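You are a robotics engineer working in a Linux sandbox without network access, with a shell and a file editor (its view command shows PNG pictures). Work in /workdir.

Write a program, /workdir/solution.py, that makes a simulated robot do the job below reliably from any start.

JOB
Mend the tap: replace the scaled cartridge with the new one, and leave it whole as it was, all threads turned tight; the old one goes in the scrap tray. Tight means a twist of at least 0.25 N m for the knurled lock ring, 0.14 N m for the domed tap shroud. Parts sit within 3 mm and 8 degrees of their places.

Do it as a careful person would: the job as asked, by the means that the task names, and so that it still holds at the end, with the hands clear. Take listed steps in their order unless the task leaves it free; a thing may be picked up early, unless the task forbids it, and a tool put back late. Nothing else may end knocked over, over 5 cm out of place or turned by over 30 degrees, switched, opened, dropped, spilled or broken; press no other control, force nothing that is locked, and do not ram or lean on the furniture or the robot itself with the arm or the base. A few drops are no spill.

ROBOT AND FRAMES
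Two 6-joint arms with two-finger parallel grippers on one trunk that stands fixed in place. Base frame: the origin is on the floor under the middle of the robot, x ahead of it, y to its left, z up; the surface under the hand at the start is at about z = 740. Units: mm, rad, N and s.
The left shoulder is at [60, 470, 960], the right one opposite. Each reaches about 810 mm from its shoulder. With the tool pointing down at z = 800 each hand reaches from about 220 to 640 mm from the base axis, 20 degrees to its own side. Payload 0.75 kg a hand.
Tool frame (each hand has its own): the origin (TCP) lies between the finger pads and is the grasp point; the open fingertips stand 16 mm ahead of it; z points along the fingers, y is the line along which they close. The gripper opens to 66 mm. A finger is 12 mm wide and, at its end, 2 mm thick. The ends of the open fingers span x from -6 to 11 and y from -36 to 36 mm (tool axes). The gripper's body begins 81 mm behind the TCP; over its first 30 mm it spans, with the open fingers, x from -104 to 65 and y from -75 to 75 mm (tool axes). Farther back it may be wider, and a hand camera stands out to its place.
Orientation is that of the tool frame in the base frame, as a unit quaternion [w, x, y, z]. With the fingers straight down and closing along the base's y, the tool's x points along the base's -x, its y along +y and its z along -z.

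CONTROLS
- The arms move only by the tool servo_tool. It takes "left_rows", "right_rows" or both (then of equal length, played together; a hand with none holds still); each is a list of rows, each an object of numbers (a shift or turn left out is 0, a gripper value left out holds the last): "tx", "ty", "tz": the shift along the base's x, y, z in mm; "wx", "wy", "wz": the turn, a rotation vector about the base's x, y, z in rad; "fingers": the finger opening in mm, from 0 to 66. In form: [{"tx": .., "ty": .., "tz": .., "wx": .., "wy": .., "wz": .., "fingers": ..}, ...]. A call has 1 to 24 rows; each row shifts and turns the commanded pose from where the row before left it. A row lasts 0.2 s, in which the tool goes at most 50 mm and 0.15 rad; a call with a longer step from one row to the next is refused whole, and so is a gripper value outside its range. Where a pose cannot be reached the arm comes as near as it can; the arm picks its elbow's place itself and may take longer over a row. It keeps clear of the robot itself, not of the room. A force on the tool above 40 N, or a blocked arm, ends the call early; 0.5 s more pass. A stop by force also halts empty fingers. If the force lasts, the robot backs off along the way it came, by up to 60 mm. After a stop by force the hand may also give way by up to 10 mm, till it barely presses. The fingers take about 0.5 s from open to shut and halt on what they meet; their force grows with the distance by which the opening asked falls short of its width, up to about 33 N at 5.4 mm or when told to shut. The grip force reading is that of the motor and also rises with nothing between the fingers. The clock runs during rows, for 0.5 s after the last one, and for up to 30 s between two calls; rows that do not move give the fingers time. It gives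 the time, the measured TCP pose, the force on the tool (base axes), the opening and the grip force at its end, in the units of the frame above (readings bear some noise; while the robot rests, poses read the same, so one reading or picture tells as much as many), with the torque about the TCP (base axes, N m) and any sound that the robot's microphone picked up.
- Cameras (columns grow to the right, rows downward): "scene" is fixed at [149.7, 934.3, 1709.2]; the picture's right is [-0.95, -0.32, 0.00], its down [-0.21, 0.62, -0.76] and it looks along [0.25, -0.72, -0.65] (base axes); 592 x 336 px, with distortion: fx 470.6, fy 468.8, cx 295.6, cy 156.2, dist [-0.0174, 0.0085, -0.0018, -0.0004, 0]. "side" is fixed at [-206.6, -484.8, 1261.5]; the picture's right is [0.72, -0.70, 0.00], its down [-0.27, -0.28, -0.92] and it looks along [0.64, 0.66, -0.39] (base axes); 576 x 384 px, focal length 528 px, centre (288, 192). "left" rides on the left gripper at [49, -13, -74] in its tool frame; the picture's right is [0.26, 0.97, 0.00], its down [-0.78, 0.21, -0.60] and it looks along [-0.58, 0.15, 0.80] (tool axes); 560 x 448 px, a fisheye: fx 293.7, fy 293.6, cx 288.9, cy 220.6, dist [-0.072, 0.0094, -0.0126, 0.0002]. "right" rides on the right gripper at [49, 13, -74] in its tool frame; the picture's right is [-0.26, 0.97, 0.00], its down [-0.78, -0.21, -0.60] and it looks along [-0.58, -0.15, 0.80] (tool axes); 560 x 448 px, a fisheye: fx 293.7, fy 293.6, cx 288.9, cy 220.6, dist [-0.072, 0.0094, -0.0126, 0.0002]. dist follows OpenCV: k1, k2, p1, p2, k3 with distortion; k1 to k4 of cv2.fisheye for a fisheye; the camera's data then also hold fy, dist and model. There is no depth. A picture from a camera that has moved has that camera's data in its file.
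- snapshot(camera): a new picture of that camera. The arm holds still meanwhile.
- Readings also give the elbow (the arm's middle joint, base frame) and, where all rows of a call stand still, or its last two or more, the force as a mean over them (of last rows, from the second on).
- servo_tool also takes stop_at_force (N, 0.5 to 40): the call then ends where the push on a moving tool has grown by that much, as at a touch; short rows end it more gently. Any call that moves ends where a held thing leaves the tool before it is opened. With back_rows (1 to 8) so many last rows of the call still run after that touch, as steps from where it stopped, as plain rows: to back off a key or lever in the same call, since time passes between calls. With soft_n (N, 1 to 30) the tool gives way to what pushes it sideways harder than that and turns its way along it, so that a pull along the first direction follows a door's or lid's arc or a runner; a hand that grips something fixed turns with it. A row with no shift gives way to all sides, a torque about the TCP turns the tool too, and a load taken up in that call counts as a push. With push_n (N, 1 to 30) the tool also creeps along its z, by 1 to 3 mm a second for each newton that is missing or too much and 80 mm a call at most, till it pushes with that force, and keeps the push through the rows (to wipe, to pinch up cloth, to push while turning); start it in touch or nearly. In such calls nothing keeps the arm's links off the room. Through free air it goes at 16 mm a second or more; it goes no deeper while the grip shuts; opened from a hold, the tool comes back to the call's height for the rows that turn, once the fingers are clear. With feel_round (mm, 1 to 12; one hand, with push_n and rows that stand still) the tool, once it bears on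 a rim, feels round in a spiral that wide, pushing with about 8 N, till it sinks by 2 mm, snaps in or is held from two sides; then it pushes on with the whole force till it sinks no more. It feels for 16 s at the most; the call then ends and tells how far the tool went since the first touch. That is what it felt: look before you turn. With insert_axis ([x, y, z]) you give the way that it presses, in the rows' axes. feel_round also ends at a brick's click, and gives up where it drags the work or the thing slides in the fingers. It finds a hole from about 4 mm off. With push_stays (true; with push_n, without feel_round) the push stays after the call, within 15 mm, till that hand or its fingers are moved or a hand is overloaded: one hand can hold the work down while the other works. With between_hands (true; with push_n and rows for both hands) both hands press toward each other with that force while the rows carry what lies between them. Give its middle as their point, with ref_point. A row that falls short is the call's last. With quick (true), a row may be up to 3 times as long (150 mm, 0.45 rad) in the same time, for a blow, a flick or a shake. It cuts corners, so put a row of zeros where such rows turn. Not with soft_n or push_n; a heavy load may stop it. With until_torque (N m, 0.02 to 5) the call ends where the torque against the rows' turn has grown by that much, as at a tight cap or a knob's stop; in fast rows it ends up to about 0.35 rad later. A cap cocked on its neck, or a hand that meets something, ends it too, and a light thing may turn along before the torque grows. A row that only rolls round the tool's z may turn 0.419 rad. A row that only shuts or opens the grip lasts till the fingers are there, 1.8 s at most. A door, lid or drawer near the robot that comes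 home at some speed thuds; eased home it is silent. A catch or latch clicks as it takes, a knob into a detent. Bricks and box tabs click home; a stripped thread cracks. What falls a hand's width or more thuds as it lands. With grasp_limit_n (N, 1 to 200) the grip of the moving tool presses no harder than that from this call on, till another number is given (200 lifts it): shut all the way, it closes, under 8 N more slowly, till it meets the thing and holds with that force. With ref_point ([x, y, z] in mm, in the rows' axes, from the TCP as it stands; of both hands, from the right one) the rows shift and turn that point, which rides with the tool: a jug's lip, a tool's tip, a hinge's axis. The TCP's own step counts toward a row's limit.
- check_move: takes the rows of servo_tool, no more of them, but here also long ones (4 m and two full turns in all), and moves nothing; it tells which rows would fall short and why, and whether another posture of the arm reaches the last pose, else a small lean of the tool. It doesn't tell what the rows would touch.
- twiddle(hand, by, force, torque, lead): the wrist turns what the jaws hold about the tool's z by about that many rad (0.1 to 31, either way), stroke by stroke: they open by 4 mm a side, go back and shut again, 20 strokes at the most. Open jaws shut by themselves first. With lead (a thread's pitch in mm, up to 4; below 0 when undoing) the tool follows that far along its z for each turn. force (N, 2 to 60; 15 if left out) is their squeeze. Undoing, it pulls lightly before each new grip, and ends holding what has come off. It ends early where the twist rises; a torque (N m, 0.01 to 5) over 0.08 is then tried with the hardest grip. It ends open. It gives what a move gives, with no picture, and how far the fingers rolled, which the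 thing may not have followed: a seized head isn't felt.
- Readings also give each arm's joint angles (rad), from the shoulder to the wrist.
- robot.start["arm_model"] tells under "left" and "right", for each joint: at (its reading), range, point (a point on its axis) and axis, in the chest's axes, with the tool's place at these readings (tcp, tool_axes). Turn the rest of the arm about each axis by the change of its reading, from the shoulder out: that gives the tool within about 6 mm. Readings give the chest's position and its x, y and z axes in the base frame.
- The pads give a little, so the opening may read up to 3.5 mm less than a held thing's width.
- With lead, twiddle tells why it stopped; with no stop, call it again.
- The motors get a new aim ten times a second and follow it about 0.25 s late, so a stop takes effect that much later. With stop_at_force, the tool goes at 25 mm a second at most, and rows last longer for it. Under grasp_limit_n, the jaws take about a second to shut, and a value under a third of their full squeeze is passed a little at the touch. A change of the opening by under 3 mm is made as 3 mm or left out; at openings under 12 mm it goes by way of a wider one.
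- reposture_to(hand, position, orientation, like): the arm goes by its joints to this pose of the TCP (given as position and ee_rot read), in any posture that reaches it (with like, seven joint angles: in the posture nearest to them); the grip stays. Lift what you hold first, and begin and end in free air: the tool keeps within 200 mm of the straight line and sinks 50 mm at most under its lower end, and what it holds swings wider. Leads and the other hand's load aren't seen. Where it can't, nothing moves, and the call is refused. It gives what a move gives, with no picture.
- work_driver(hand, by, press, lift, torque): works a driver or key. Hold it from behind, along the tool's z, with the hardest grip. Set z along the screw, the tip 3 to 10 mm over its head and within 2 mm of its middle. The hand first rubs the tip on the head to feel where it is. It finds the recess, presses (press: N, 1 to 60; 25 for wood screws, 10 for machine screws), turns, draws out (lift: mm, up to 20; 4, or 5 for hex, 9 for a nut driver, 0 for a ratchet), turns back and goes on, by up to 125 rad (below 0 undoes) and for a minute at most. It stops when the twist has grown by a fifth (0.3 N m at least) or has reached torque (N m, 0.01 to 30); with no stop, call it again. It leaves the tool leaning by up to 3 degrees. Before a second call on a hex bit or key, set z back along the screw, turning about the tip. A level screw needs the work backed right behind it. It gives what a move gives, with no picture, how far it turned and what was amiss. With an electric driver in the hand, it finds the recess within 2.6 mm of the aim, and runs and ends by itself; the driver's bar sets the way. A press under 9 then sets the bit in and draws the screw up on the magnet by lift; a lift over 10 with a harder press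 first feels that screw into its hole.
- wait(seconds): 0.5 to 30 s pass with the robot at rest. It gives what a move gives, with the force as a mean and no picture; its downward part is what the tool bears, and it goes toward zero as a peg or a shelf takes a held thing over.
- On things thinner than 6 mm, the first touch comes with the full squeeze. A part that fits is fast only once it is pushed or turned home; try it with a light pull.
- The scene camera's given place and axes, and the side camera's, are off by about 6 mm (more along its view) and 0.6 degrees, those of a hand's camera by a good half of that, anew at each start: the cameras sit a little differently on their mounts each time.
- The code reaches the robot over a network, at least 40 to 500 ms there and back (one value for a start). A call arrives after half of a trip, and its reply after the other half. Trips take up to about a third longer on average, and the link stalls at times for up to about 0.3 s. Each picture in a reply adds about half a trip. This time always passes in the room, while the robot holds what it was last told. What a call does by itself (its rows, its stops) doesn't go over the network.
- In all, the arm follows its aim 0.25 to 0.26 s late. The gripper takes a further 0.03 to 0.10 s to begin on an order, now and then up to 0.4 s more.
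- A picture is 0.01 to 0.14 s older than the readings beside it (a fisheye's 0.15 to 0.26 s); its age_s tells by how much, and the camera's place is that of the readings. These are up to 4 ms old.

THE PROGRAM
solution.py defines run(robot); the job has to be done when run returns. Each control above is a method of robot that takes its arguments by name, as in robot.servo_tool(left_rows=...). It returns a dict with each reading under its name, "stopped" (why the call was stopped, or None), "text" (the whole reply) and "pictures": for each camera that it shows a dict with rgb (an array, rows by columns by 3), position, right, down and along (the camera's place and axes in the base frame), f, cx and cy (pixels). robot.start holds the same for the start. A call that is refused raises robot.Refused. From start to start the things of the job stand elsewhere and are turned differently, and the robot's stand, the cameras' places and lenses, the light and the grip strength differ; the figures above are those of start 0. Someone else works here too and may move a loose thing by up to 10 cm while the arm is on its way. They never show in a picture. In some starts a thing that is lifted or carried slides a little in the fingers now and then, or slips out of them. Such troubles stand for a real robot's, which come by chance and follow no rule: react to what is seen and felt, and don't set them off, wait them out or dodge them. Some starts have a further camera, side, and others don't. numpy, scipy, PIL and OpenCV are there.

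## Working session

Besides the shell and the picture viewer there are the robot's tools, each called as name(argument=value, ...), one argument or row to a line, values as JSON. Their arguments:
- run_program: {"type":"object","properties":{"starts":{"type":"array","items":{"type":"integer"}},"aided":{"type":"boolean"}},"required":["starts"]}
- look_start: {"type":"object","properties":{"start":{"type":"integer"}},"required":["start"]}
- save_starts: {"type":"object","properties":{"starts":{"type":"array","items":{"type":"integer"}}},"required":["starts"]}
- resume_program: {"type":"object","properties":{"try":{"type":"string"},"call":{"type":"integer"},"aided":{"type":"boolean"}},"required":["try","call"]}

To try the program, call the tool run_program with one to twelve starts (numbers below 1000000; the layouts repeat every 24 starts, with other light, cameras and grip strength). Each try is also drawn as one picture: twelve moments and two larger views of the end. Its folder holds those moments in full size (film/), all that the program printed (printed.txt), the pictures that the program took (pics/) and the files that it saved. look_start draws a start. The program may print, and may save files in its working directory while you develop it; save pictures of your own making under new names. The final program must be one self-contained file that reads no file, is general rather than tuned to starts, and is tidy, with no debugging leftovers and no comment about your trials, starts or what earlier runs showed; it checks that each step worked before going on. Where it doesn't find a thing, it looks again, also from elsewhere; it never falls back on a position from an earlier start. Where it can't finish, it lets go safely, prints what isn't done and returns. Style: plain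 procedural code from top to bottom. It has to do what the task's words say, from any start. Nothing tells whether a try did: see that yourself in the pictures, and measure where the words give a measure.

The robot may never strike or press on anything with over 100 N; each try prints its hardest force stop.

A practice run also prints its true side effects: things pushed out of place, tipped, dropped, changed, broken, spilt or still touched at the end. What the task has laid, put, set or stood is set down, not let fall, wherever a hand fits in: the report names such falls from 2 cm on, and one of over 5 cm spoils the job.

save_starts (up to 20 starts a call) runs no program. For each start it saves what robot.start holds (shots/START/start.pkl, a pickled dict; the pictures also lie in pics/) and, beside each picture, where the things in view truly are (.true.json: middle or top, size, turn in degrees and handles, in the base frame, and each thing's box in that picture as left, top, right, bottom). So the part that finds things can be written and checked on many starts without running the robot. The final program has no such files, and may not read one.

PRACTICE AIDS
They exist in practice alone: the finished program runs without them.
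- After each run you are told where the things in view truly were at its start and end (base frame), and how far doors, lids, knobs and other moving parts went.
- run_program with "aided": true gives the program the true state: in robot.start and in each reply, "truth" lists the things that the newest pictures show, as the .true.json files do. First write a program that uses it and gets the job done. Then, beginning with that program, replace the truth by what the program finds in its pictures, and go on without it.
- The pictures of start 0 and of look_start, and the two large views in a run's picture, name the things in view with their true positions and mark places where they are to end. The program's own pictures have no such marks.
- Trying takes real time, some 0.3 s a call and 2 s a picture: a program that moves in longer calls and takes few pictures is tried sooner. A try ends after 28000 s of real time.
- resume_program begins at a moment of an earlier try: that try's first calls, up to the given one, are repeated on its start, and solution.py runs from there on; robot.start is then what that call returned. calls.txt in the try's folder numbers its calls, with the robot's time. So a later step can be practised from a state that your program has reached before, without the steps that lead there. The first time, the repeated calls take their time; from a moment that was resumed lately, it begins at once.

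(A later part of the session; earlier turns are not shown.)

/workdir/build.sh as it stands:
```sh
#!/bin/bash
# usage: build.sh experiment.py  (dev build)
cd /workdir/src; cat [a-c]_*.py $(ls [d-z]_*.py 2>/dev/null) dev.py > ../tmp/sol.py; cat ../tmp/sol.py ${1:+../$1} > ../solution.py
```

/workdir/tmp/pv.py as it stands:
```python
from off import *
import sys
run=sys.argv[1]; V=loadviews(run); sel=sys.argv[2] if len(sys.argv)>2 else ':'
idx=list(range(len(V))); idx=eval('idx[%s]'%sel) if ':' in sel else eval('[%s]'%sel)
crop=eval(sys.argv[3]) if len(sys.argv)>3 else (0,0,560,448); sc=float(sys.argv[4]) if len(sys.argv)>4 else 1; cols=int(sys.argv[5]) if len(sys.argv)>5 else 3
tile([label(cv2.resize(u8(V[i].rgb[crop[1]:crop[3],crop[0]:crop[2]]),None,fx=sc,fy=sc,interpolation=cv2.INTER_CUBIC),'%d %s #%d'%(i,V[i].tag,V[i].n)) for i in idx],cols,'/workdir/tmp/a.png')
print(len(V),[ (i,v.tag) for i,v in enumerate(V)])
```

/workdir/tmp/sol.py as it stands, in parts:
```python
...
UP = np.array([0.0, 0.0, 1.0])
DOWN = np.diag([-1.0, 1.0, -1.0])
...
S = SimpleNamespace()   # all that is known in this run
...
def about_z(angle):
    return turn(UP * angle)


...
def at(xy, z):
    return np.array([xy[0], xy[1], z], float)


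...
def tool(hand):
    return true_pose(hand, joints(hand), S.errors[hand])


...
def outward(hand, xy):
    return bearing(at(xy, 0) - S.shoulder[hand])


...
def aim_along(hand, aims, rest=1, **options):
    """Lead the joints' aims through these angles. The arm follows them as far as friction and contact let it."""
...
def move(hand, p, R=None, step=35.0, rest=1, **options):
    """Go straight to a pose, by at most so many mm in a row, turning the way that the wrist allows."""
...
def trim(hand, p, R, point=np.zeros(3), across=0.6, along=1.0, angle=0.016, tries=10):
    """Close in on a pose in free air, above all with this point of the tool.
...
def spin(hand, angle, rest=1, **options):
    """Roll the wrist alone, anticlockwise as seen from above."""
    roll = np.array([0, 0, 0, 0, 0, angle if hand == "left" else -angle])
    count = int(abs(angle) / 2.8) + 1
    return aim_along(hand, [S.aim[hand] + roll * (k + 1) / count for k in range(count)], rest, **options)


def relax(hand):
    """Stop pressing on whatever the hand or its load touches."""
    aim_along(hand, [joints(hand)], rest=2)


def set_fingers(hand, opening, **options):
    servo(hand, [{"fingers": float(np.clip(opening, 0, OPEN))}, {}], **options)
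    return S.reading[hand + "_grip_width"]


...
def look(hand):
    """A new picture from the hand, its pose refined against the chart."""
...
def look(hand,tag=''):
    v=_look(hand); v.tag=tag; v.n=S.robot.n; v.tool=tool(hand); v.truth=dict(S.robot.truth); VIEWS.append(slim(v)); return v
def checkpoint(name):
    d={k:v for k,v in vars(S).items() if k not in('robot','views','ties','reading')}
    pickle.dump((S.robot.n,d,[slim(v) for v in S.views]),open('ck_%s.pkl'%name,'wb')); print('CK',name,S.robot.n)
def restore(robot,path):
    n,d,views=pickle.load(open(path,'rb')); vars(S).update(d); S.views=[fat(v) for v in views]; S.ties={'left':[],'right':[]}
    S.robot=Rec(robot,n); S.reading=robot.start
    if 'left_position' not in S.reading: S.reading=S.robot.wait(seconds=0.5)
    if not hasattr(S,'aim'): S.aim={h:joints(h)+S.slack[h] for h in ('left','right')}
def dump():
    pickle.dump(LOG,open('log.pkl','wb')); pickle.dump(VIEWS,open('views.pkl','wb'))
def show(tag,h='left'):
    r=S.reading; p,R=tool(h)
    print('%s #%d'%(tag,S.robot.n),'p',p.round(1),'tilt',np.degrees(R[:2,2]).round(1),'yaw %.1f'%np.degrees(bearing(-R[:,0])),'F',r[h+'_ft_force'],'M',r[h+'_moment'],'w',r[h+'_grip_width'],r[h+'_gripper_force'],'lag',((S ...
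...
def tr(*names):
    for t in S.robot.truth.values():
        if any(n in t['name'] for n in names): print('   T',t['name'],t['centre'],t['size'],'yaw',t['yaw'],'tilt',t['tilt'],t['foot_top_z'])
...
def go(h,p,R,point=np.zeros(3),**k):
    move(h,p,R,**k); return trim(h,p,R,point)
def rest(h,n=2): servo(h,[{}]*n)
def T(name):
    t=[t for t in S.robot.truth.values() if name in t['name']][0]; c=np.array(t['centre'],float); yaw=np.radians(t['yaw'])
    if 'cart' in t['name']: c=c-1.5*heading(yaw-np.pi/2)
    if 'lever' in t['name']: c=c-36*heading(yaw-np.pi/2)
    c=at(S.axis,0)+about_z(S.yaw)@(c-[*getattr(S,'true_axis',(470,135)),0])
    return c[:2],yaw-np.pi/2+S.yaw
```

resume_program(
  try="018_start2",
  call=602,
  aided=true,
)

```text
start 2: the program ran to its end; ended at 924 s after 80 calls; force stops 0; side effects: tap lock is still touched; picture: runs/019_start2/film.png
truly, at the start (base frame, mm): new cartridge middle [477.0, -20.0, 779.0], turned 154.0 degrees; domed tap shroud middle [470.0, 135.0, 864.0], turned -90.0 degrees; tap lever middle [434.0, 135.0, 902.0], turned -90.0 degrees; scrap tray top [475.0, -140.0, 744.0], turned -90.0 degrees; scrap tray middle [475.0, -140.0, 751.0], turned -90.0 degrees; tap leaflet middle [710.0, 14.0, 873.0], turned -104.0 degrees
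truly, at the end (base frame, mm): new cartridge middle [469.0, 135.0, 865.0], turned -92.0 degrees; thrust washer middle [470.0, 134.0, 865.0], turned 126.0 degrees; hot limit ring middle [438.0, 354.0, 744.0], turned -90.0 degrees; knurled lock ring middle [470.0, 135.0, 858.0], turned 72.0 degrees; domed tap shroud middle [354.0, 403.0, 764.0], turned -162.0 degrees; tap lever middle [406.0, 445.0, 752.0], turned -92.0 degrees; scaled cartridge middle [334.0, 32.0, 779.0], turned -121.0 degrees; scrap tray top [475.0, -140.0, 744.0], turned -90.0 degrees; tap leaflet middle [710.0, 14.0, 873.0], turned -104.0 degrees; scrap tray middle [475.0, -140.0, 751.0], turned -90.0 degrees
 [-10   1  -1   4  -1 -21] 
more #666 p [467.2 126.  866.3] tilt [-0.2  0.2] yaw 50.5 F [-9.5, 5.3, -2.9] M [-0.24, -0.17, 0.34] w 45.4 29.8 lag [-12  -1   1   3  -4 -30] 
more #667 p [466.5 125.4 866.2] tilt [-0.4  0.1] yaw 48.3 F [-7.2, 3.7, -0.7] M [-0.32, -0.33, 0.45] w 45.1 29.0 lag [-12  -1   2  -1  -5 -33] 
more #668 p [465.8 124.9 866. ] tilt [-0.3  0.2] yaw 46.3 F [-1.6, -2.9, 1.8] M [-0.25, -0.01, 0.52] w 45.1 29.0 lag [-15   0  -2   2  -2 -41] 
more #669 p [464.9 124.5 866.2] tilt [-0.4  0.2] yaw 43.7 F [-4.9, 0.7, 0.9] M [-0.27, -0.11, 0.63] w 45.1 29.4 lag [-16   1  -2   1  -4 -36] 
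more #670 p [464.  124.  866.1] tilt [-0.4  0.1] yaw 41.0 F [3.2, -6.8, 4.5] M [0.14, 0.19, 0.48] w 44.5 26.7 lag [-17   3  -7  -1  -1 -30] 
more #671 p [463.1 123.6 866.3] tilt [-0.4  0.2] yaw 38.9 F [3.5, -7.5, 4.3] M [0.08, 0.02, 0.64] w 44.2 31.8 lag [-19   4  -7   0  -2 -36] 
more #672 p [461.7 123.7 866.1] tilt [-0.6  0.3] yaw 35.3 F [-4.6, 0.4, 3.2] M [0.02, 0.04, 0.04] w 42.8 28.3 lag [-21   4  -9   0  -5 -15] 
more #673 p [460.4 123.7 866.2] tilt [-0.8  0.5] yaw 33.1 F [-1.1, -3.2, 5.0] M [0.24, 0.03, 0.23] w 42.0 32.1 lag [-23   5 -10   1  -9 -18] 
more #674 p [459.6 123.6 865.8] tilt [-0.8  0.5] yaw 31.3 F [-3.0, -2.0, 4.6] M [0.26, 0.42, 0.37] w 41.4 30.2 lag [-23   6 -14   0  -7 -27] 
more #675 p [458.9 123.3 865.8] tilt [-1.   0.6] yaw 29.2 F [-7.8, 2.4, 3.5] M [-0.29, -0.19, 0.43] w 40.9 28.4 lag [-24   5 -11  -2 -12 -30] 
more #676 p [457.9 123.4 865.8] tilt [-1.3  0.8] yaw 26.7 F [-12.3, 5.4, 2.9] M [-0.31, -0.24, 0.38] w 40.3 32.2 lag [-25   4 -10  -2 -18 -28] 
more #677 p [456.9 123.5 865.7] tilt [-1.4  0.9] yaw 24.5 F [-9.9, 3.0, 4.7] M [-0.04, -0.24, 0.56] w 39.8 30.8 lag [-27   5 -13  -2 -18 -31] 
more #678 p [456.  123.9 865.6] tilt [-1.5  1. ] yaw 22.0 F [-2.8, -4.7, 8.1] M [0.18, 0.37, 0.4] w 38.9 28.0 lag [-27   6 -15  -3 -21 -28] 
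more #679 p [455.3 124.  865.6] tilt [-1.5  1.1] yaw 20.6 F [-13.7, 5.1, 6.5] M [-0.23, -0.25, 0.74] w 38.6 27.8 lag [-28   8 -17  -1 -21 -45] 
more #680 p [453.7 124.8 865.3] tilt [-1.8  1.3] yaw 17.2 F [-10.6, 2.3, 7.9] M [-0.22, -0.42, 0.47] w 37.5 29.9 lag [-29   9 -21  -1 -24 -26] 
more #681 p [452.8 125.3 865.4] tilt [-2.   1.5] yaw 15.3 F [-13.5, 5.9, 8.1] M [-0.16, -0.32, 0.55] w 36.4 26.9 lag [-29   9 -21  -1 -30 -34] 
   T new cartridge [469.0, 135.0, 865.0] [35.0, 38.0, 78.0] yaw -92.0 tilt 0 [826.0, 904.0]
   T knurled lock ring [470.0, 135.0, 858.0] [46.0, 46.0, 27.0] yaw 72.0 tilt 0 [844.0, 872.0]
```

```bash
cd /workdir && cat runs/019_start2/printed.txt | cut -c1-260 | head -36
```

```text
spin #603 p [471.1 130.9 870.5] tilt [ 0.3 -0.7] yaw -176.6 F [-7.8, 4.3, 7.9] M [-0.3, -0.02, 0.14] w 45.9 32.1 lag [-1 30 -1 -6  5 -8] 
grip #610 p [470.9 130.5 870.3] tilt [0.3 0.3] yaw 97.7 F [3.7, -0.2, 1.1] M [0.0, 0.44, -0.04] w 46.2 32.8 lag [ 1  5 -1  3 -4  2] 
slow #611 p [470.6 130.3 870.1] tilt [0.5 0.2] yaw 29.8 F [-8.9, 7.3, 0.7] M [-0.27, -0.17, 0.16] w 45.9 31.7 lag [ -1   8  -6   5   2 -13] 
slow #612 p [470.4 131.3 869.9] tilt [0.6 0.1] yaw -38.8 F [-2.5, 1.8, 0.6] M [-0.12, 0.21, 0.16] w 45.9 31.2 lag [  1  13 -17   3  10 -15] 
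slow #613 p [471.6 131.8 869.7] tilt [ 0.3 -0.4] yaw -107.5 F [-3.5, 2.4, 0.0] M [0.04, -0.13, 0.17] w 45.9 31.3 lag [  6  12 -16  -5  12  -7] 
slow #614 p [472.1 130.6 869.4] tilt [ 0.  -0.3] yaw -175.9 F [-8.8, 6.4, -0.3] M [-0.31, -0.24, 0.13] w 45.9 31.7 lag [  6   3   0  -8   0 -13] 
   T new cartridge [469.0, 135.0, 867.0] [35.0, 38.0, 78.0] yaw -90.0 tilt 0 [828.0, 906.0]
   T knurled lock ring [470.0, 135.0, 861.0] [46.0, 46.0, 27.0] yaw -88.0 tilt 0 [847.0, 874.0]
grip #626 p [471.1 131.  869.2] tilt [-0.2 -0.2] yaw 97.8 F [-5.4, 3.7, 0.2] M [0.05, -0.44, 0.13] w 46.2 33.0 lag [ 0  0 -2  2 -2 -1] 
slow #627 p [470.6 130.5 869. ] tilt [ 0.1 -0.1] yaw 29.8 F [-0.3, -0.1, 0.3] M [-0.26, -0.13, 0.21] w 45.9 31.4 lag [ -3   2  -5   7   2 -19] 
slow #628 p [470.9 131.2 868.4] tilt [ 0.3 -0.3] yaw -39.4 F [7.9, -5.8, 0.4] M [0.11, 0.2, 0.16] w 45.9 31.6 lag [ -1   6 -15   7  13 -11] 
slow #629 p [471.4 131.3 868.3] tilt [ 0.2 -1. ] yaw -108.3 F [7.3, -6.2, 1.3] M [0.28, 0.52, 0.15] w 45.9 31.1 lag [  3  10 -23  -4  23  -1] 
slow #630 p [471.5 130.9 868.3] tilt [ 0.1 -1.3] yaw -177.4 F [-5.3, 4.3, 0.5] M [0.24, -0.18, 0.16] w 45.9 31.6 lag [  5  10 -22 -10  23   9] 
   T new cartridge [469.0, 135.0, 866.0] [35.0, 38.0, 78.0] yaw -91.0 tilt 0 [827.0, 905.0]
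   T knurled lock ring [470.0, 135.0, 859.0] [46.0, 46.0, 27.0] yaw 1.0 tilt 0 [846.0, 873.0]
grip #639 p [471.1 131.  866.9] tilt [0.4 0.4] yaw 98.0 F [-0.6, 1.8, -0.6] M [-0.14, -0.23, 0.12] w 46.5 33.4 lag [ 0  4  4  4 -1 -5] 
slow #640 p [470.7 130.5 866.5] tilt [0.4 0.3] yaw 29.5 F [-7.9, 6.5, 0.3] M [-0.2, -0.34, 0.15] w 46.2 32.0 lag [ -2   4   1   5   3 -11] 
slow #641 p [470.9 131.1 866.1] tilt [0.8 0.1] yaw -39.2 F [8.2, -7.5, 3.4] M [0.02, 0.25, 0.17] w 45.9 31.4 lag [ -1  11 -12   6  17 -12] 
slow #642 p [471.3 131.2 866. ] tilt [ 0.7 -0.3] yaw -108.0 F [9.5, -7.9, 1.3] M [0.21, 0.16, 0.17] w 45.9 30.6 lag [  2  12 -14  -1  21  -5] 
slow #643 p [471.4 130.7 865.8] tilt [ 0.6 -0.5] yaw -177.2 F [4.5, -3.7, -0.6] M [-0.07, 0.01, 0.14] w 45.9 30.9 lag [  3  11 -13  -5  22   3] 
   T new cartridge [469.0, 135.0, 865.0] [35.0, 38.0, 78.0] yaw -91.0 tilt 0 [826.0, 904.0]
   T knurled lock ring [470.0, 135.0, 858.0] [46.0, 46.0, 27.0] yaw 91.0 tilt 0 [845.0, 872.0]
grip #649 p [471.1 131.  866.4] tilt [-0.   0.1] yaw 97.6 F [-9.6, 9.0, -0.3] M [-0.13, -0.31, -0.07] w 46.5 33.1 lag [ 0 11 -1  3 -6 -1] 
slow #650 p [471.3 130.1 866.3] tilt [-0.2 -0. ] yaw 83.8 F [5.4, -3.5, 2.5] M [-0.23, 0.0, -0.27] w 45.9 30.9 lag [0 0 0 0 0 0] stopped in row 5 (left hand): the torque grew by the amount asked; the commanded pose is now the measured one
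   T new cartridge [469.0, 135.0, 865.0] [35.0, 38.0, 78.0] yaw -91.0 tilt 0 [826.0, 904.0]
   T knurled lock ring [470.0, 135.0, 858.0] [46.0, 46.0, 27.0] yaw 82.0 tilt 0 [845.0, 872.0]
CK locksnug 651
more #652 p [471.2 130.1 866.3] tilt [-0.3 -0.1] yaw 82.6 F [5.3, -6.3, 1.7] M [0.17, -0.09, 0.39] w 45.9 30.7 lag [  1   0   0  -2   0 -18] 
more #653 p [471.3 130.4 866.3] tilt [-0.3 -0. ] yaw 80.8 F [1.6, -2.2, 0.0] M [-0.15, 0.01, 0.48] w 45.9 30.6 lag [  1  -1   1  -1  -2 -26] 
more #654 p [471.3 130.6 866.4] tilt [-0.2  0.1] yaw 78.7 F [-3.7, 2.4, -0.8] M [-0.18, 0.02, 0.57] w 45.6 29.8 lag [  0   1  -1   1   0 -31] 
more #655 p [471.3 131.  866.3] tilt [-0.2  0.2] yaw 76.6 F [-0.6, -0.7, -0.3] M [-0.1, 0.0, 0.69] w 45.6 30.4 lag [  1   1  -1   2  -2 -35] 
more #656 p [471.4 130.9 866.2] tilt [-0.2  0.1] yaw 74.6 F [-0.8, -0.8, -1.0] M [-0.2, -0.13, 0.76] w 45.6 31.0 lag [  0   0  -1   2  -1 -39] 
more #657 p [471.5 131.  866.3] tilt [-0.1  0.1] yaw 72.2 F [0.8, -2.4, 1.0] M [0.19, 0.09, 0.79] w 45.9 30.7 lag [  1   1  -2   3   0 -38] 
more #658 p [471.5 131.  866.3] tilt [-0.1  0.1] yaw 70.2 F [-3.3, 1.6, -1.1] M [-0.08, -0.13, 0.93] w 45.9 30.6 lag [  0   1  -2   3   0 -43] 
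more #659 p [471.5 131.  866.3] tilt [-0.1  0.2] yaw 67.8 F [-3.8, 1.8, -1.7] M [-0.15, -0.23, 0.88] w 45.9 32.1 lag [  0   0   0   4  -2 -42] 
more #660 p [471.3 130.6 866.4] tilt [-0.2  0.2] yaw 65.7 F [-4.7, 1.5, -1.5] M [-0.11, -0.08, 0.84] w 46.2 32.7 lag [  0   0   1   3  -2 -46] 
```

```bash
cd /workdir
cat > tmp/e14.py <<'EOF'
def slow(h,angle,step,**k):
    n=int(round(abs(angle)/step)); return aim_along(h,[S.aim[h]+[0,0,0,0,0,angle*(i+1)/n] for i in range(n)],2,**k)
def pick(name,tcp,force,yaw=0,opening=66,dx=0):
    h='left'; P,_=T(name); R=about_z(yaw)@DOWN; p=at(P,740+tcp)-dx*R[:,0]
    move(h,at(tool(h)[0],950),tool(h)[1]); move(h,at(p,950),R); set_fingers(h,opening); move(h,p+UP*40,R); go(h,p,R,step=10); look(h,name); set_fingers(h,0,grasp_limit_n=force); show('grip '+name); rest(h); look(h,name)
    held=np.array([dx,0,tool(h)[0][2]-740]); move(h,at(p,915+tcp),R); show('lift'); return held
def run(robot):
    restore(robot,'/workdir/runs/019_start2/ck_locksnug.pkl'); h='left'; A=S.axis
    for j in range(3): slow(h,-0.04,0.02); show('more')
    relax(h); set_fingers(h,66); look(h,'x'); R=about_z(S.yaw)@DOWN
    held=pick('limit',17.5,20,opening=48,dx=2); aim=lambda z:at(A,z)-R@held
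    move(h,aim(915),R); go(h,aim(887),R,held,step=8); look(h,'over'); tr('limit')
    for z in (880,871,867):
        move(h,aim(z),R,step=4,rest=2,free=False); show('in %d'%z); look(h,'in'); tr('limit')
    relax(h); show('relax'); set_fingers(h,50); look(h,'in'); tr('limit')
    checkpoint('redon')
    yaw=outward(h,A)+2.4
    held=pick('shroud',32,200,yaw=yaw); R=about_z(yaw)@DOWN; aim=lambda z:at(A,z)-R@held
    move(h,aim(915),R); move(h,aim(890),R,step=15); go(h,aim(875),R,held,step=8); look(h,'over'); tr('shroud')
    for z in (865,850,843,836):
        move(h,aim(z),R,step=4,rest=2,free=False); show('in %d'%z); look(h,'in'); tr('shroud')
    checkpoint('shroudon')
    spin(h,-4.8); show('spin')
    for k in range(5):
        relax(h); set_fingers(h,66); spin(h,4.8); trim(h,at(A,873-k*0.7),R); set_fingers(h,0)
        for j in range(4):
            st=slow(h,-1.2,0.06,until_torque=0.12)
            if st: break
        show('slow'); look(h,'x'); tr('shroud')
        if st: break
    checkpoint('shroudsnug')
    for j in range(9):
        slow(h,-0.04,0.02); show('more')
    look(h,'x'); tr('shroud')
    dump()
EOF
./build.sh tmp/e14.py
```

```text
(no output)
```

resume_program(
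  try="019_start2",
  call=651,
  aided=true,
)

```text
start 2: the program ran to its end; ended at 1063 s after 110 calls; force stops 0; side effects: tap shroud is still touched; picture: runs/020_start2/film.png
truly, at the start (base frame, mm): new cartridge middle [477.0, -20.0, 779.0], turned 154.0 degrees; domed tap shroud middle [470.0, 135.0, 864.0], turned -90.0 degrees; tap lever middle [434.0, 135.0, 902.0], turned -90.0 degrees; scrap tray top [475.0, -140.0, 744.0], turned -90.0 degrees; scrap tray middle [475.0, -140.0, 751.0], turned -90.0 degrees; tap leaflet middle [710.0, 14.0, 873.0], turned -104.0 degrees
truly, at the end (base frame, mm): new cartridge middle [469.0, 135.0, 865.0], turned -91.0 degrees; hot limit ring middle [470.0, 135.0, 876.0], turned -91.0 degrees; knurled lock ring middle [470.0, 135.0, 858.0], turned 77.0 degrees; domed tap shroud middle [470.0, 135.0, 864.0], turned -168.0 degrees; tap lever middle [406.0, 445.0, 752.0], turned -92.0 degrees; scaled cartridge middle [334.0, 32.0, 779.0], turned -121.0 degrees; scrap tray top [475.0, -140.0, 744.0], turned -90.0 degrees; tap leaflet middle [710.0, 14.0, 873.0], turned -104.0 degrees; scrap tray middle [475.0, -140.0, 751.0], turned -90.0 degrees
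[  3  23  20   2 -18  -6] 
   T domed tap shroud [470.0, 135.0, 867.0] [52.0, 52.0, 47.0] yaw -168.0 tilt 0 [843.0, 890.0]
CK shroudon 714
spin #715 p [471.1 130.9 872.1] tilt [ 0.4 -1.3] yaw -176.8 F [-6.5, 5.3, 11.0] M [-0.02, -0.1, 0.14] w 51.5 29.5 lag [  8  36 -12 -12  17   0] 
slow #725 p [471.  131.  871.9] tilt [-0.5 -1.1] yaw -177.5 F [-9.5, 8.6, 0.3] M [0.22, -0.11, 0.14] w 51.5 32.9 lag [  9  12 -22 -13  17  14] 
   T domed tap shroud [470.0, 135.0, 865.0] [52.0, 52.0, 47.0] yaw 1.0 tilt 0 [842.0, 889.0]
slow #739 p [472.1 130.7 870.4] tilt [ 1.1 -1.2] yaw -176.2 F [-1.3, 1.4, 0.1] M [-0.06, -0.08, 0.15] w 51.8 30.9 lag [  5   9 -20  -9  31 -10] 
   T domed tap shroud [470.0, 135.0, 864.0] [52.0, 52.0, 47.0] yaw 90.0 tilt 0 [841.0, 888.0]
slow #750 p [471.2 130.7 869.8] tilt [-0.2 -0.7] yaw -167.5 F [0.8, -1.4, 0.5] M [-0.13, 0.17, -0.34] w 51.5 29.3 lag [0 0 0 0 0 0] stopped in row 19 (left hand): the torque grew by the amount asked; the commanded pose is now the measured one
   T domed tap shroud [470.0, 135.0, 864.0] [52.0, 52.0, 47.0] yaw -167.0 tilt 0 [840.0, 887.0]
CK shroudsnug 751
more #752 p [471.2 130.8 869.8] tilt [-0.2 -0.7] yaw -168.1 F [2.1, -1.5, 2.9] M [0.03, 0.13, 0.36] w 51.5 30.2 lag [  0   0  -1   0   0 -30] 
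more #753 p [471.5 130.9 869.7] tilt [-0.1 -0.7] yaw -169.7 F [6.2, -6.5, 2.0] M [0.22, 0.15, 0.8] w 51.5 30.3 lag [  1   0   0   0   1 -41] 
more #754 p [472.4 131.4 869.8] tilt [-0.  -0.8] yaw -171.9 F [5.8, -7.3, 2.1] M [0.26, 0.14, 0.83] w 51.5 30.1 lag [  2   1  -1   0   4 -42] 
more #755 p [473.1 131.5 869.9] tilt [ 0.1 -0.7] yaw -174.1 F [-2.0, -0.5, 0.1] M [0.12, 0.17, 0.83] w 51.8 31.0 lag [  2  -1   2   3   3 -44] 
more #756 p [474.  131.5 870. ] tilt [ 0.3 -0.8] yaw -176.5 F [-6.1, 3.4, 0.9] M [0.31, 0.0, 0.83] w 52.1 31.2 lag [  3  -1   2   3   6 -41] 
more #757 p [474.8 131.4 870. ] tilt [ 0.4 -1. ] yaw -178.6 F [2.0, -3.0, 0.2] M [0.38, 0.06, 0.78] w 52.1 31.7 lag [  4  -1   2   3   9 -44] 
more #758 p [475.9 131.2 870. ] tilt [ 0.7 -1. ] yaw 178.8 F [-0.9, 0.4, -0.6] M [0.19, 0.06, 0.55] w 51.8 30.5 lag [  4  -2   4   5  12 -39] 
more #759 p [477.  130.7 869.9] tilt [ 1.  -1.1] yaw 176.3 F [1.6, -1.4, 0.1] M [0.47, 0.11, 0.58] w 51.2 29.5 lag [  4  -1   2   7  20 -36] 
more #760 p [478.2 130.1 870.1] tilt [ 1.1 -1.3] yaw 174.1 F [-2.9, 1.9, -1.6] M [-0.09, -0.32, 0.54] w 50.7 27.4 lag [  5  -4   8   7  20 -37] 
   T domed tap shroud [470.0, 135.0, 864.0] [52.0, 52.0, 47.0] yaw -168.0 tilt 0 [840.0, 887.0]
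```

```bash
cd /workdir && ls runs | tail -3; cat $(ls -d runs/* | tail -1)/printed.txt | cut -c1-200 | head -36
```

```text
018_start2
019_start2
020_start2
more #652 p [471.4 130.5 866.4] tilt [-0.3 -0.1] yaw 82.6 F [6.4, -7.0, 1.3] M [0.18, -0.09, 0.34] w 45.9 31.1 lag [  1   1  -1  -2   0 -17] 
more #653 p [471.5 130.8 866.3] tilt [-0.4  0.1] yaw 80.8 F [1.6, -2.1, 1.6] M [-0.14, 0.02, 0.51] w 45.9 30.8 lag [  2  -2   3  -1  -5 -26] 
more #654 p [471.5 131.  866.5] tilt [-0.3 -0. ] yaw 78.8 F [-2.8, 2.1, -0.8] M [-0.16, 0.0, 0.58] w 45.6 30.1 lag [  2   1  -1  -1  -1 -31] 
grip limit #667 p [442.8 349.8 758.1] tilt [-0.5  0.1] yaw 0.3 F [-0.4, 0.1, 0.6] M [-0.01, -0.11, 0.06] w 32.2 19.4 lag [-2  6 -2 -2 -2  0] 
lift #670 p [443.8 347.2 937. ] tilt [0.3 0. ] yaw -0.3 F [0.1, -0.1, -4.7] M [-0.04, -0.12, 0.08] w 32.2 18.4 lag [ -2 -15  -9   1   2  -5] 
   T hot limit ring [469.0, 134.0, 888.0] [33.0, 33.0, 9.0] yaw -90.0 tilt 1 [883.0, 893.0]
in 880 #677 p [473.4 131.  898.3] tilt [ 0.3 -0.2] yaw -0.7 F [4.3, -0.9, 3.6] M [0.02, 0.14, -0.13] w 32.2 18.5 lag [ 6 20  0 -1  8  6] 
   T hot limit ring [470.0, 135.0, 881.0] [33.0, 33.0, 9.0] yaw -90.0 tilt 2 [876.0, 886.0]
in 871 #679 p [474.  130.9 893.4] tilt [ 0.5 -0.2] yaw -0.7 F [-2.4, 3.1, 7.1] M [0.05, -0.14, -0.01] w 32.2 18.6 lag [ 6 24  7  5  0  5] 
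   T hot limit ring [470.0, 135.0, 876.0] [33.0, 33.0, 9.0] yaw -90.0 tilt 0 [872.0, 881.0]
in 867 #681 p [474.  131.  893.4] tilt [ 0.4 -0.3] yaw -0.7 F [-3.7, 2.9, 10.9] M [0.13, -0.06, 0.01] w 32.2 19.2 lag [  5  27  15   2 -11   5] 
   T hot limit ring [470.0, 135.0, 876.0] [33.0, 33.0, 9.0] yaw -90.0 tilt 0 [872.0, 881.0]
relax #683 p [473.9 130.9 893.4] tilt [ 0.4 -0.4] yaw -0.6 F [5.8, -5.3, 0.9] M [0.03, -0.09, 0.13] w 32.2 19.0 lag [ 0  1 -2 -2  2 -1] 
   T hot limit ring [470.0, 135.0, 876.0] [33.0, 33.0, 9.0] yaw -90.0 tilt 0 [872.0, 881.0]
CK redon 685
grip shroud #692 p [358.2 400.2 770.8] tilt [ 0.3 -0.1] yaw 97.7 F [-1.6, -0.1, 4.7] M [-0.05, -0.25, 0.04] w 52.6 33.1 lag [-5 16  5  4  4  1] 
lift #695 p [360.8 399.1 951.2] tilt [ 1.  -0.2] yaw 97.6 F [-0.7, 1.7, -5.7] M [-0.01, -0.1, -0.13] w 52.6 33.2 lag [  4 -15  -9   2   2   5] 
   T domed tap shroud [469.0, 135.0, 898.0] [52.0, 52.0, 47.0] yaw -163.0 tilt 1 [874.0, 922.0]
in 865 #707 p [471.8 131.3 896.7] tilt [-0.1  0.2] yaw 98.0 F [8.6, -7.9, 0.0] M [0.13, 0.06, 0.08] w 52.4 32.8 lag [ -4 -18  17   2 -11  -4] 
   T domed tap shroud [471.0, 136.0, 889.0] [52.0, 52.0, 47.0] yaw -162.0 tilt 1 [865.0, 913.0]
in 850 #709 p [471.1 131.1 875.7] tilt [-0.4  0.6] yaw 98.0 F [2.6, -2.2, 3.7] M [0.02, 0.06, -0.09] w 51.8 30.1 lag [ 5  1 16  5 -7  3] 
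   T domed tap shroud [470.0, 135.0, 868.0] [52.0, 52.0, 47.0] yaw -167.0 tilt 2 [844.0, 893.0]
in 843 #711 p [471.4 130.7 874.3] tilt [-0.1  0.2] yaw 98.0 F [12.6, -8.9, -0.8] M [0.13, 0.29, 0.14] w 51.5 29.4 lag [  4 -18  17   2 -10  -7] 
   T domed tap shroud [470.0, 135.0, 867.0] [52.0, 52.0, 47.0] yaw -168.0 tilt 0 [843.0, 890.0]
in 836 #713 p [471.7 130.8 874.2] tilt [ 0.1 -0.1] yaw 98.1 F [-2.5, 2.6, 13.7] M [0.1, 0.4, 0.17] w 51.5 30.0 lag [  3  23  20   2 -18  -6] 
   T domed tap shroud [470.0, 135.0, 867.0] [52.0, 52.0, 47.0] yaw -168.0 tilt 0 [843.0, 890.0]
CK shroudon 714
spin #715 p [471.1 130.9 872.1] tilt [ 0.4 -1.3] yaw -176.8 F [-6.5, 5.3, 11.0] M [-0.02, -0.1, 0.14] w 51.5 29.5 lag [  8  36 -12 -12  17   0] 
slow #725 p [471.  131.  871.9] tilt [-0.5 -1.1] yaw -177.5 F [-9.5, 8.6, 0.3] M [0.22, -0.11, 0.14] w 51.5 32.9 lag [  9  12 -22 -13  17  14] 
   T domed tap shroud [470.0, 135.0, 865.0] [52.0, 52.0, 47.0] yaw 1.0 tilt 0 [842.0, 889.0]
slow #739 p [472.1 130.7 870.4] tilt [ 1.1 -1.2] yaw -176.2 F [-1.3, 1.4, 0.1] M [-0.06, -0.08, 0.15] w 51.8 30.9 lag [  5   9 -20  -9  31 -10] 
   T domed tap shroud [470.0, 135.0, 864.0] [52.0, 52.0, 47.0] yaw 90.0 tilt 0 [841.0, 888.0]
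slow #750 p [471.2 130.7 869.8] tilt [-0.2 -0.7] yaw -167.5 F [0.8, -1.4, 0.5] M [-0.13, 0.17, -0.34] w 51.5 29.3 lag [0 0 0 0 0 0] stopped in row 19 (left hand): the torque grew by the amount asked; 
   T domed tap shroud [470.0, 135.0, 864.0] [52.0, 52.0, 47.0] yaw -167.0 tilt 0 [840.0, 887.0]
CK shroudsnug 751
more #752 p [471.2 130.8 869.8] tilt [-0.2 -0.7] yaw -168.1 F [2.1, -1.5, 2.9] M [0.03, 0.13, 0.36] w 51.5 30.2 lag [  0   0  -1   0   0 -30] 
```

```bash
cd /workdir
cat > tmp/e15.py <<'EOF'
def pick(name,tcp,force,yaw=0,opening=66,dx=0):
    h='left'; P,lug=T(name); yaw=lug+np.pi; R=about_z(yaw)@DOWN; p=at(P,740+tcp)-dx*R[:,0]
    move(h,at(tool(h)[0],950),tool(h)[1]); move(h,at(p,950),R); set_fingers(h,opening); move(h,p+UP*40,R); go(h,p,R,step=10); look(h,name); set_fingers(h,0,grasp_limit_n=force); show('grip '+name); rest(h); look(h,name)
    held=np.array([dx,0,tool(h)[0][2]-740]); move(h,at(p,915+tcp),R); show('lift'); return held
def run(robot):
    restore(robot,'/workdir/runs/020_start2/ck_shroudsnug.pkl'); h='left'; A=S.axis
    spin(h,-0.04); relax(h); set_fingers(h,66); look(h,'x'); R=about_z(S.yaw)@DOWN
    held=pick('lever',20,200,opening=56,dx=2); aim=lambda z:at(A,z)-R@held
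    move(h,aim(920),R); go(h,aim(907),R,held,step=8); look(h,'over'); tr('lever')
    checkpoint('leverover')
    for z in (902,896,890,884,878,872,866,860):
        move(h,aim(z),R,step=4,rest=2,free=False); show('in %d'%z); look(h,'in'); tr('lever')
    relax(h); show('relax'); set_fingers(h,60); look(h,'in'); tr('lever')
    move(h,at(A,980),R,rest=2); look(h,'end')
    dump()
EOF
./build.sh tmp/e15.py
```

```text
(no output)
```

resume_program(
  try="020_start2",
  call=751,
  aided=true,
)

```text
start 2: the program ran to its end; ended at 1113 s after 49 calls; force stops 0; side effects: none; picture: runs/021_start2/film.png
truly, at the start (base frame, mm): new cartridge middle [477.0, -20.0, 779.0], turned 154.0 degrees; domed tap shroud middle [470.0, 135.0, 864.0], turned -90.0 degrees; tap lever middle [434.0, 135.0, 902.0], turned -90.0 degrees; scrap tray top [475.0, -140.0, 744.0], turned -90.0 degrees; scrap tray middle [475.0, -140.0, 751.0], turned -90.0 degrees; tap leaflet middle [710.0, 14.0, 873.0], turned -104.0 degrees
truly, at the end (base frame, mm): new cartridge middle [469.0, 135.0, 865.0], turned -91.0 degrees; hot limit ring middle [470.0, 135.0, 876.0], turned -91.0 degrees; knurled lock ring middle [470.0, 135.0, 858.0], turned 78.0 degrees; domed tap shroud middle [470.0, 135.0, 864.0], turned -168.0 degrees; tap lever middle [434.0, 135.0, 902.0], turned -90.0 degrees; scaled cartridge middle [334.0, 32.0, 779.0], turned -121.0 degrees; scrap tray top [475.0, -140.0, 744.0], turned -90.0 degrees; tap leaflet middle [710.0, 14.0, 873.0], turned -104.0 degrees; scrap tray middle [475.0, -140.0, 751.0], turned -90.0 degrees
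grip lever #767 p [448.8 439.2 759.5] tilt [ 0.7 -0. ] yaw -2.6 F [3.2, 0.6, -0.6] M [-0.01, -0.1, -0.05] w 38.1 33.0 lag [-1  3 -1 -1  2 -3] 
lift #770 p [449.3 438.6 935.4] tilt [ 0.2 -0.3] yaw -3.1 F [-0.8, -0.7, -6.6] M [0.06, -0.14, 0.09] w 38.1 33.5 lag [ -1 -15  -9  -2   2   4] 
   T tap lever [432.0, 135.0, 919.0] [40.0, 112.0, 25.0] yaw -90.0 tilt 1 [906.0, 933.0]
CK leverover 779
in 902 #780 p [471.8 130.5 923.3] tilt [ 0.3 -0.2] yaw -0.8 F [14.2, -9.4, 0.2] M [0.01, 0.09, -0.08] w 38.1 33.4 lag [ 4 -5 -3 -1  6  5] 
   T tap lever [431.0, 135.0, 916.0] [40.0, 112.0, 25.0] yaw -91.0 tilt 0 [903.0, 929.0]
in 896 #782 p [474.4 131.1 918.3] tilt [ 0.7 -0.7] yaw -0.4 F [4.4, -4.1, 5.0] M [0.08, 0.03, -0.02] w 38.1 33.0 lag [-3 29 -6  1 17  2] 
   T tap lever [434.0, 135.0, 911.0] [40.0, 112.0, 25.0] yaw -90.0 tilt 1 [898.0, 924.0]
in 890 #784 p [474.5 130.2 913.4] tilt [ 0.6 -0.3] yaw -0.7 F [0.9, 0.6, 2.1] M [0.03, 0.12, -0.04] w 38.1 33.1 lag [ 6 22 -8  1  6 -6] 
   T tap lever [434.0, 135.0, 906.0] [40.0, 112.0, 25.0] yaw -90.0 tilt 0 [893.0, 919.0]
in 884 #786 p [474.5 130.8 910.1] tilt [ 0.9 -0.4] yaw -0.6 F [0.4, 0.3, 8.5] M [0.04, -0.08, 0.09] w 38.1 33.0 lag [ 4 29  6  5  4 -6] 
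   T tap lever [434.0, 135.0, 903.0] [40.0, 112.0, 25.0] yaw -90.0 tilt 1 [890.0, 916.0]
in 878 #788 p [474.9 130.5 909.9] tilt [ 1.1 -0.7] yaw -0.6 F [5.6, -2.9, 14.6] M [0.09, 0.26, 0.06] w 38.1 32.6 lag [ 6 36 13  5 -5 -5] 
   T tap lever [434.0, 135.0, 902.0] [40.0, 112.0, 25.0] yaw -90.0 tilt 1 [889.0, 916.0]
in 872 #790 p [475.  130.5 909.8] tilt [ 1.5 -1. ] yaw -0.6 F [-4.4, 6.6, 16.2] M [-0.05, -0.02, 0.02] w 38.1 33.0 lag [ 6 49  9  5 -4 -6] 
   T tap lever [434.0, 135.0, 902.0] [40.0, 112.0, 25.0] yaw -90.0 tilt 1 [888.0, 916.0]
in 866 #792 p [475.  131.1 908.7] tilt [ 1.7 -1.1] yaw -0.6 F [-1.9, 3.2, 22.6] M [0.31, 0.35, 0.04] w 38.1 33.0 lag [  7  57  11   5 -11  -5] heard: snap
   T tap lever [434.0, 135.0, 901.0] [40.0, 112.0, 25.0] yaw -90.0 tilt 1 [888.0, 915.0]
in 860 #794 p [475.7 131.3 902.1] tilt [ 1.8 -1.1] yaw -0.7 F [1.3, 2.3, 21.1] M [0.24, 0.26, -0.04] w 38.1 33.4 lag [ 8 58  7  6 -7 -2] 
   T tap lever [434.0, 135.0, 902.0] [40.0, 112.0, 25.0] yaw -90.0 tilt 0 [889.0, 914.0]
relax #796 p [475.3 131.2 902. ] tilt [ 1.8 -1.1] yaw -0.7 F [7.9, -6.8, -0.6] M [0.14, -0.18, -0.05] w 38.1 32.8 lag [-1  1 -1  0  1 -1] 
   T tap lever [434.0, 135.0, 902.0] [40.0, 112.0, 25.0] yaw -90.0 tilt 0 [889.0, 914.0]
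```

```bash
cd /workdir && cat $(ls -d runs/* | tail -1)/printed.txt | cut -c1-200 | head -12; cd tmp; python3 pv.py 021_start2 1,2,3,5,-2,-1
```

```text
grip lever #767 p [448.8 439.2 759.5] tilt [ 0.7 -0. ] yaw -2.6 F [3.2, 0.6, -0.6] M [-0.01, -0.1, -0.05] w 38.1 33.0 lag [-1  3 -1 -1  2 -3] 
lift #770 p [449.3 438.6 935.4] tilt [ 0.2 -0.3] yaw -3.1 F [-0.8, -0.7, -6.6] M [0.06, -0.14, 0.09] w 38.1 33.5 lag [ -1 -15  -9  -2   2   4] 
   T tap lever [432.0, 135.0, 919.0] [40.0, 112.0, 25.0] yaw -90.0 tilt 1 [906.0, 933.0]
CK leverover 779
in 902 #780 p [471.8 130.5 923.3] tilt [ 0.3 -0.2] yaw -0.8 F [14.2, -9.4, 0.2] M [0.01, 0.09, -0.08] w 38.1 33.4 lag [ 4 -5 -3 -1  6  5] 
   T tap lever [431.0, 135.0, 916.0] [40.0, 112.0, 25.0] yaw -91.0 tilt 0 [903.0, 929.0]
in 896 #782 p [474.4 131.1 918.3] tilt [ 0.7 -0.7] yaw -0.4 F [4.4, -4.1, 5.0] M [0.08, 0.03, -0.02] w 38.1 33.0 lag [-3 29 -6  1 17  2] 
   T tap lever [434.0, 135.0, 911.0] [40.0, 112.0, 25.0] yaw -90.0 tilt 1 [898.0, 924.0]
in 890 #784 p [474.5 130.2 913.4] tilt [ 0.6 -0.3] yaw -0.7 F [0.9, 0.6, 2.1] M [0.03, 0.12, -0.04] w 38.1 33.1 lag [ 6 22 -8  1  6 -6] 
   T tap lever [434.0, 135.0, 906.0] [40.0, 112.0, 25.0] yaw -90.0 tilt 0 [893.0, 919.0]
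in 884 #786 p [474.5 130.8 910.1] tilt [ 0.9 -0.4] yaw -0.6 F [0.4, 0.3, 8.5] M [0.04, -0.08, 0.09] w 38.1 33.0 lag [ 4 29  6  5  4 -6] 
   T tap lever [434.0, 135.0, 903.0] [40.0, 112.0, 25.0] yaw -90.0 tilt 1 [890.0, 916.0]
14 [(0, 'x'), (1, 'lever'), (2, 'lever'), (3, 'over'), (4, 'in'), (5, 'in'), (6, 'in'), (7, 'in'), (8, 'in'), (9, 'in'), (10, 'in'), (11, 'in'), (12, 'in'), (13, 'end')]
```

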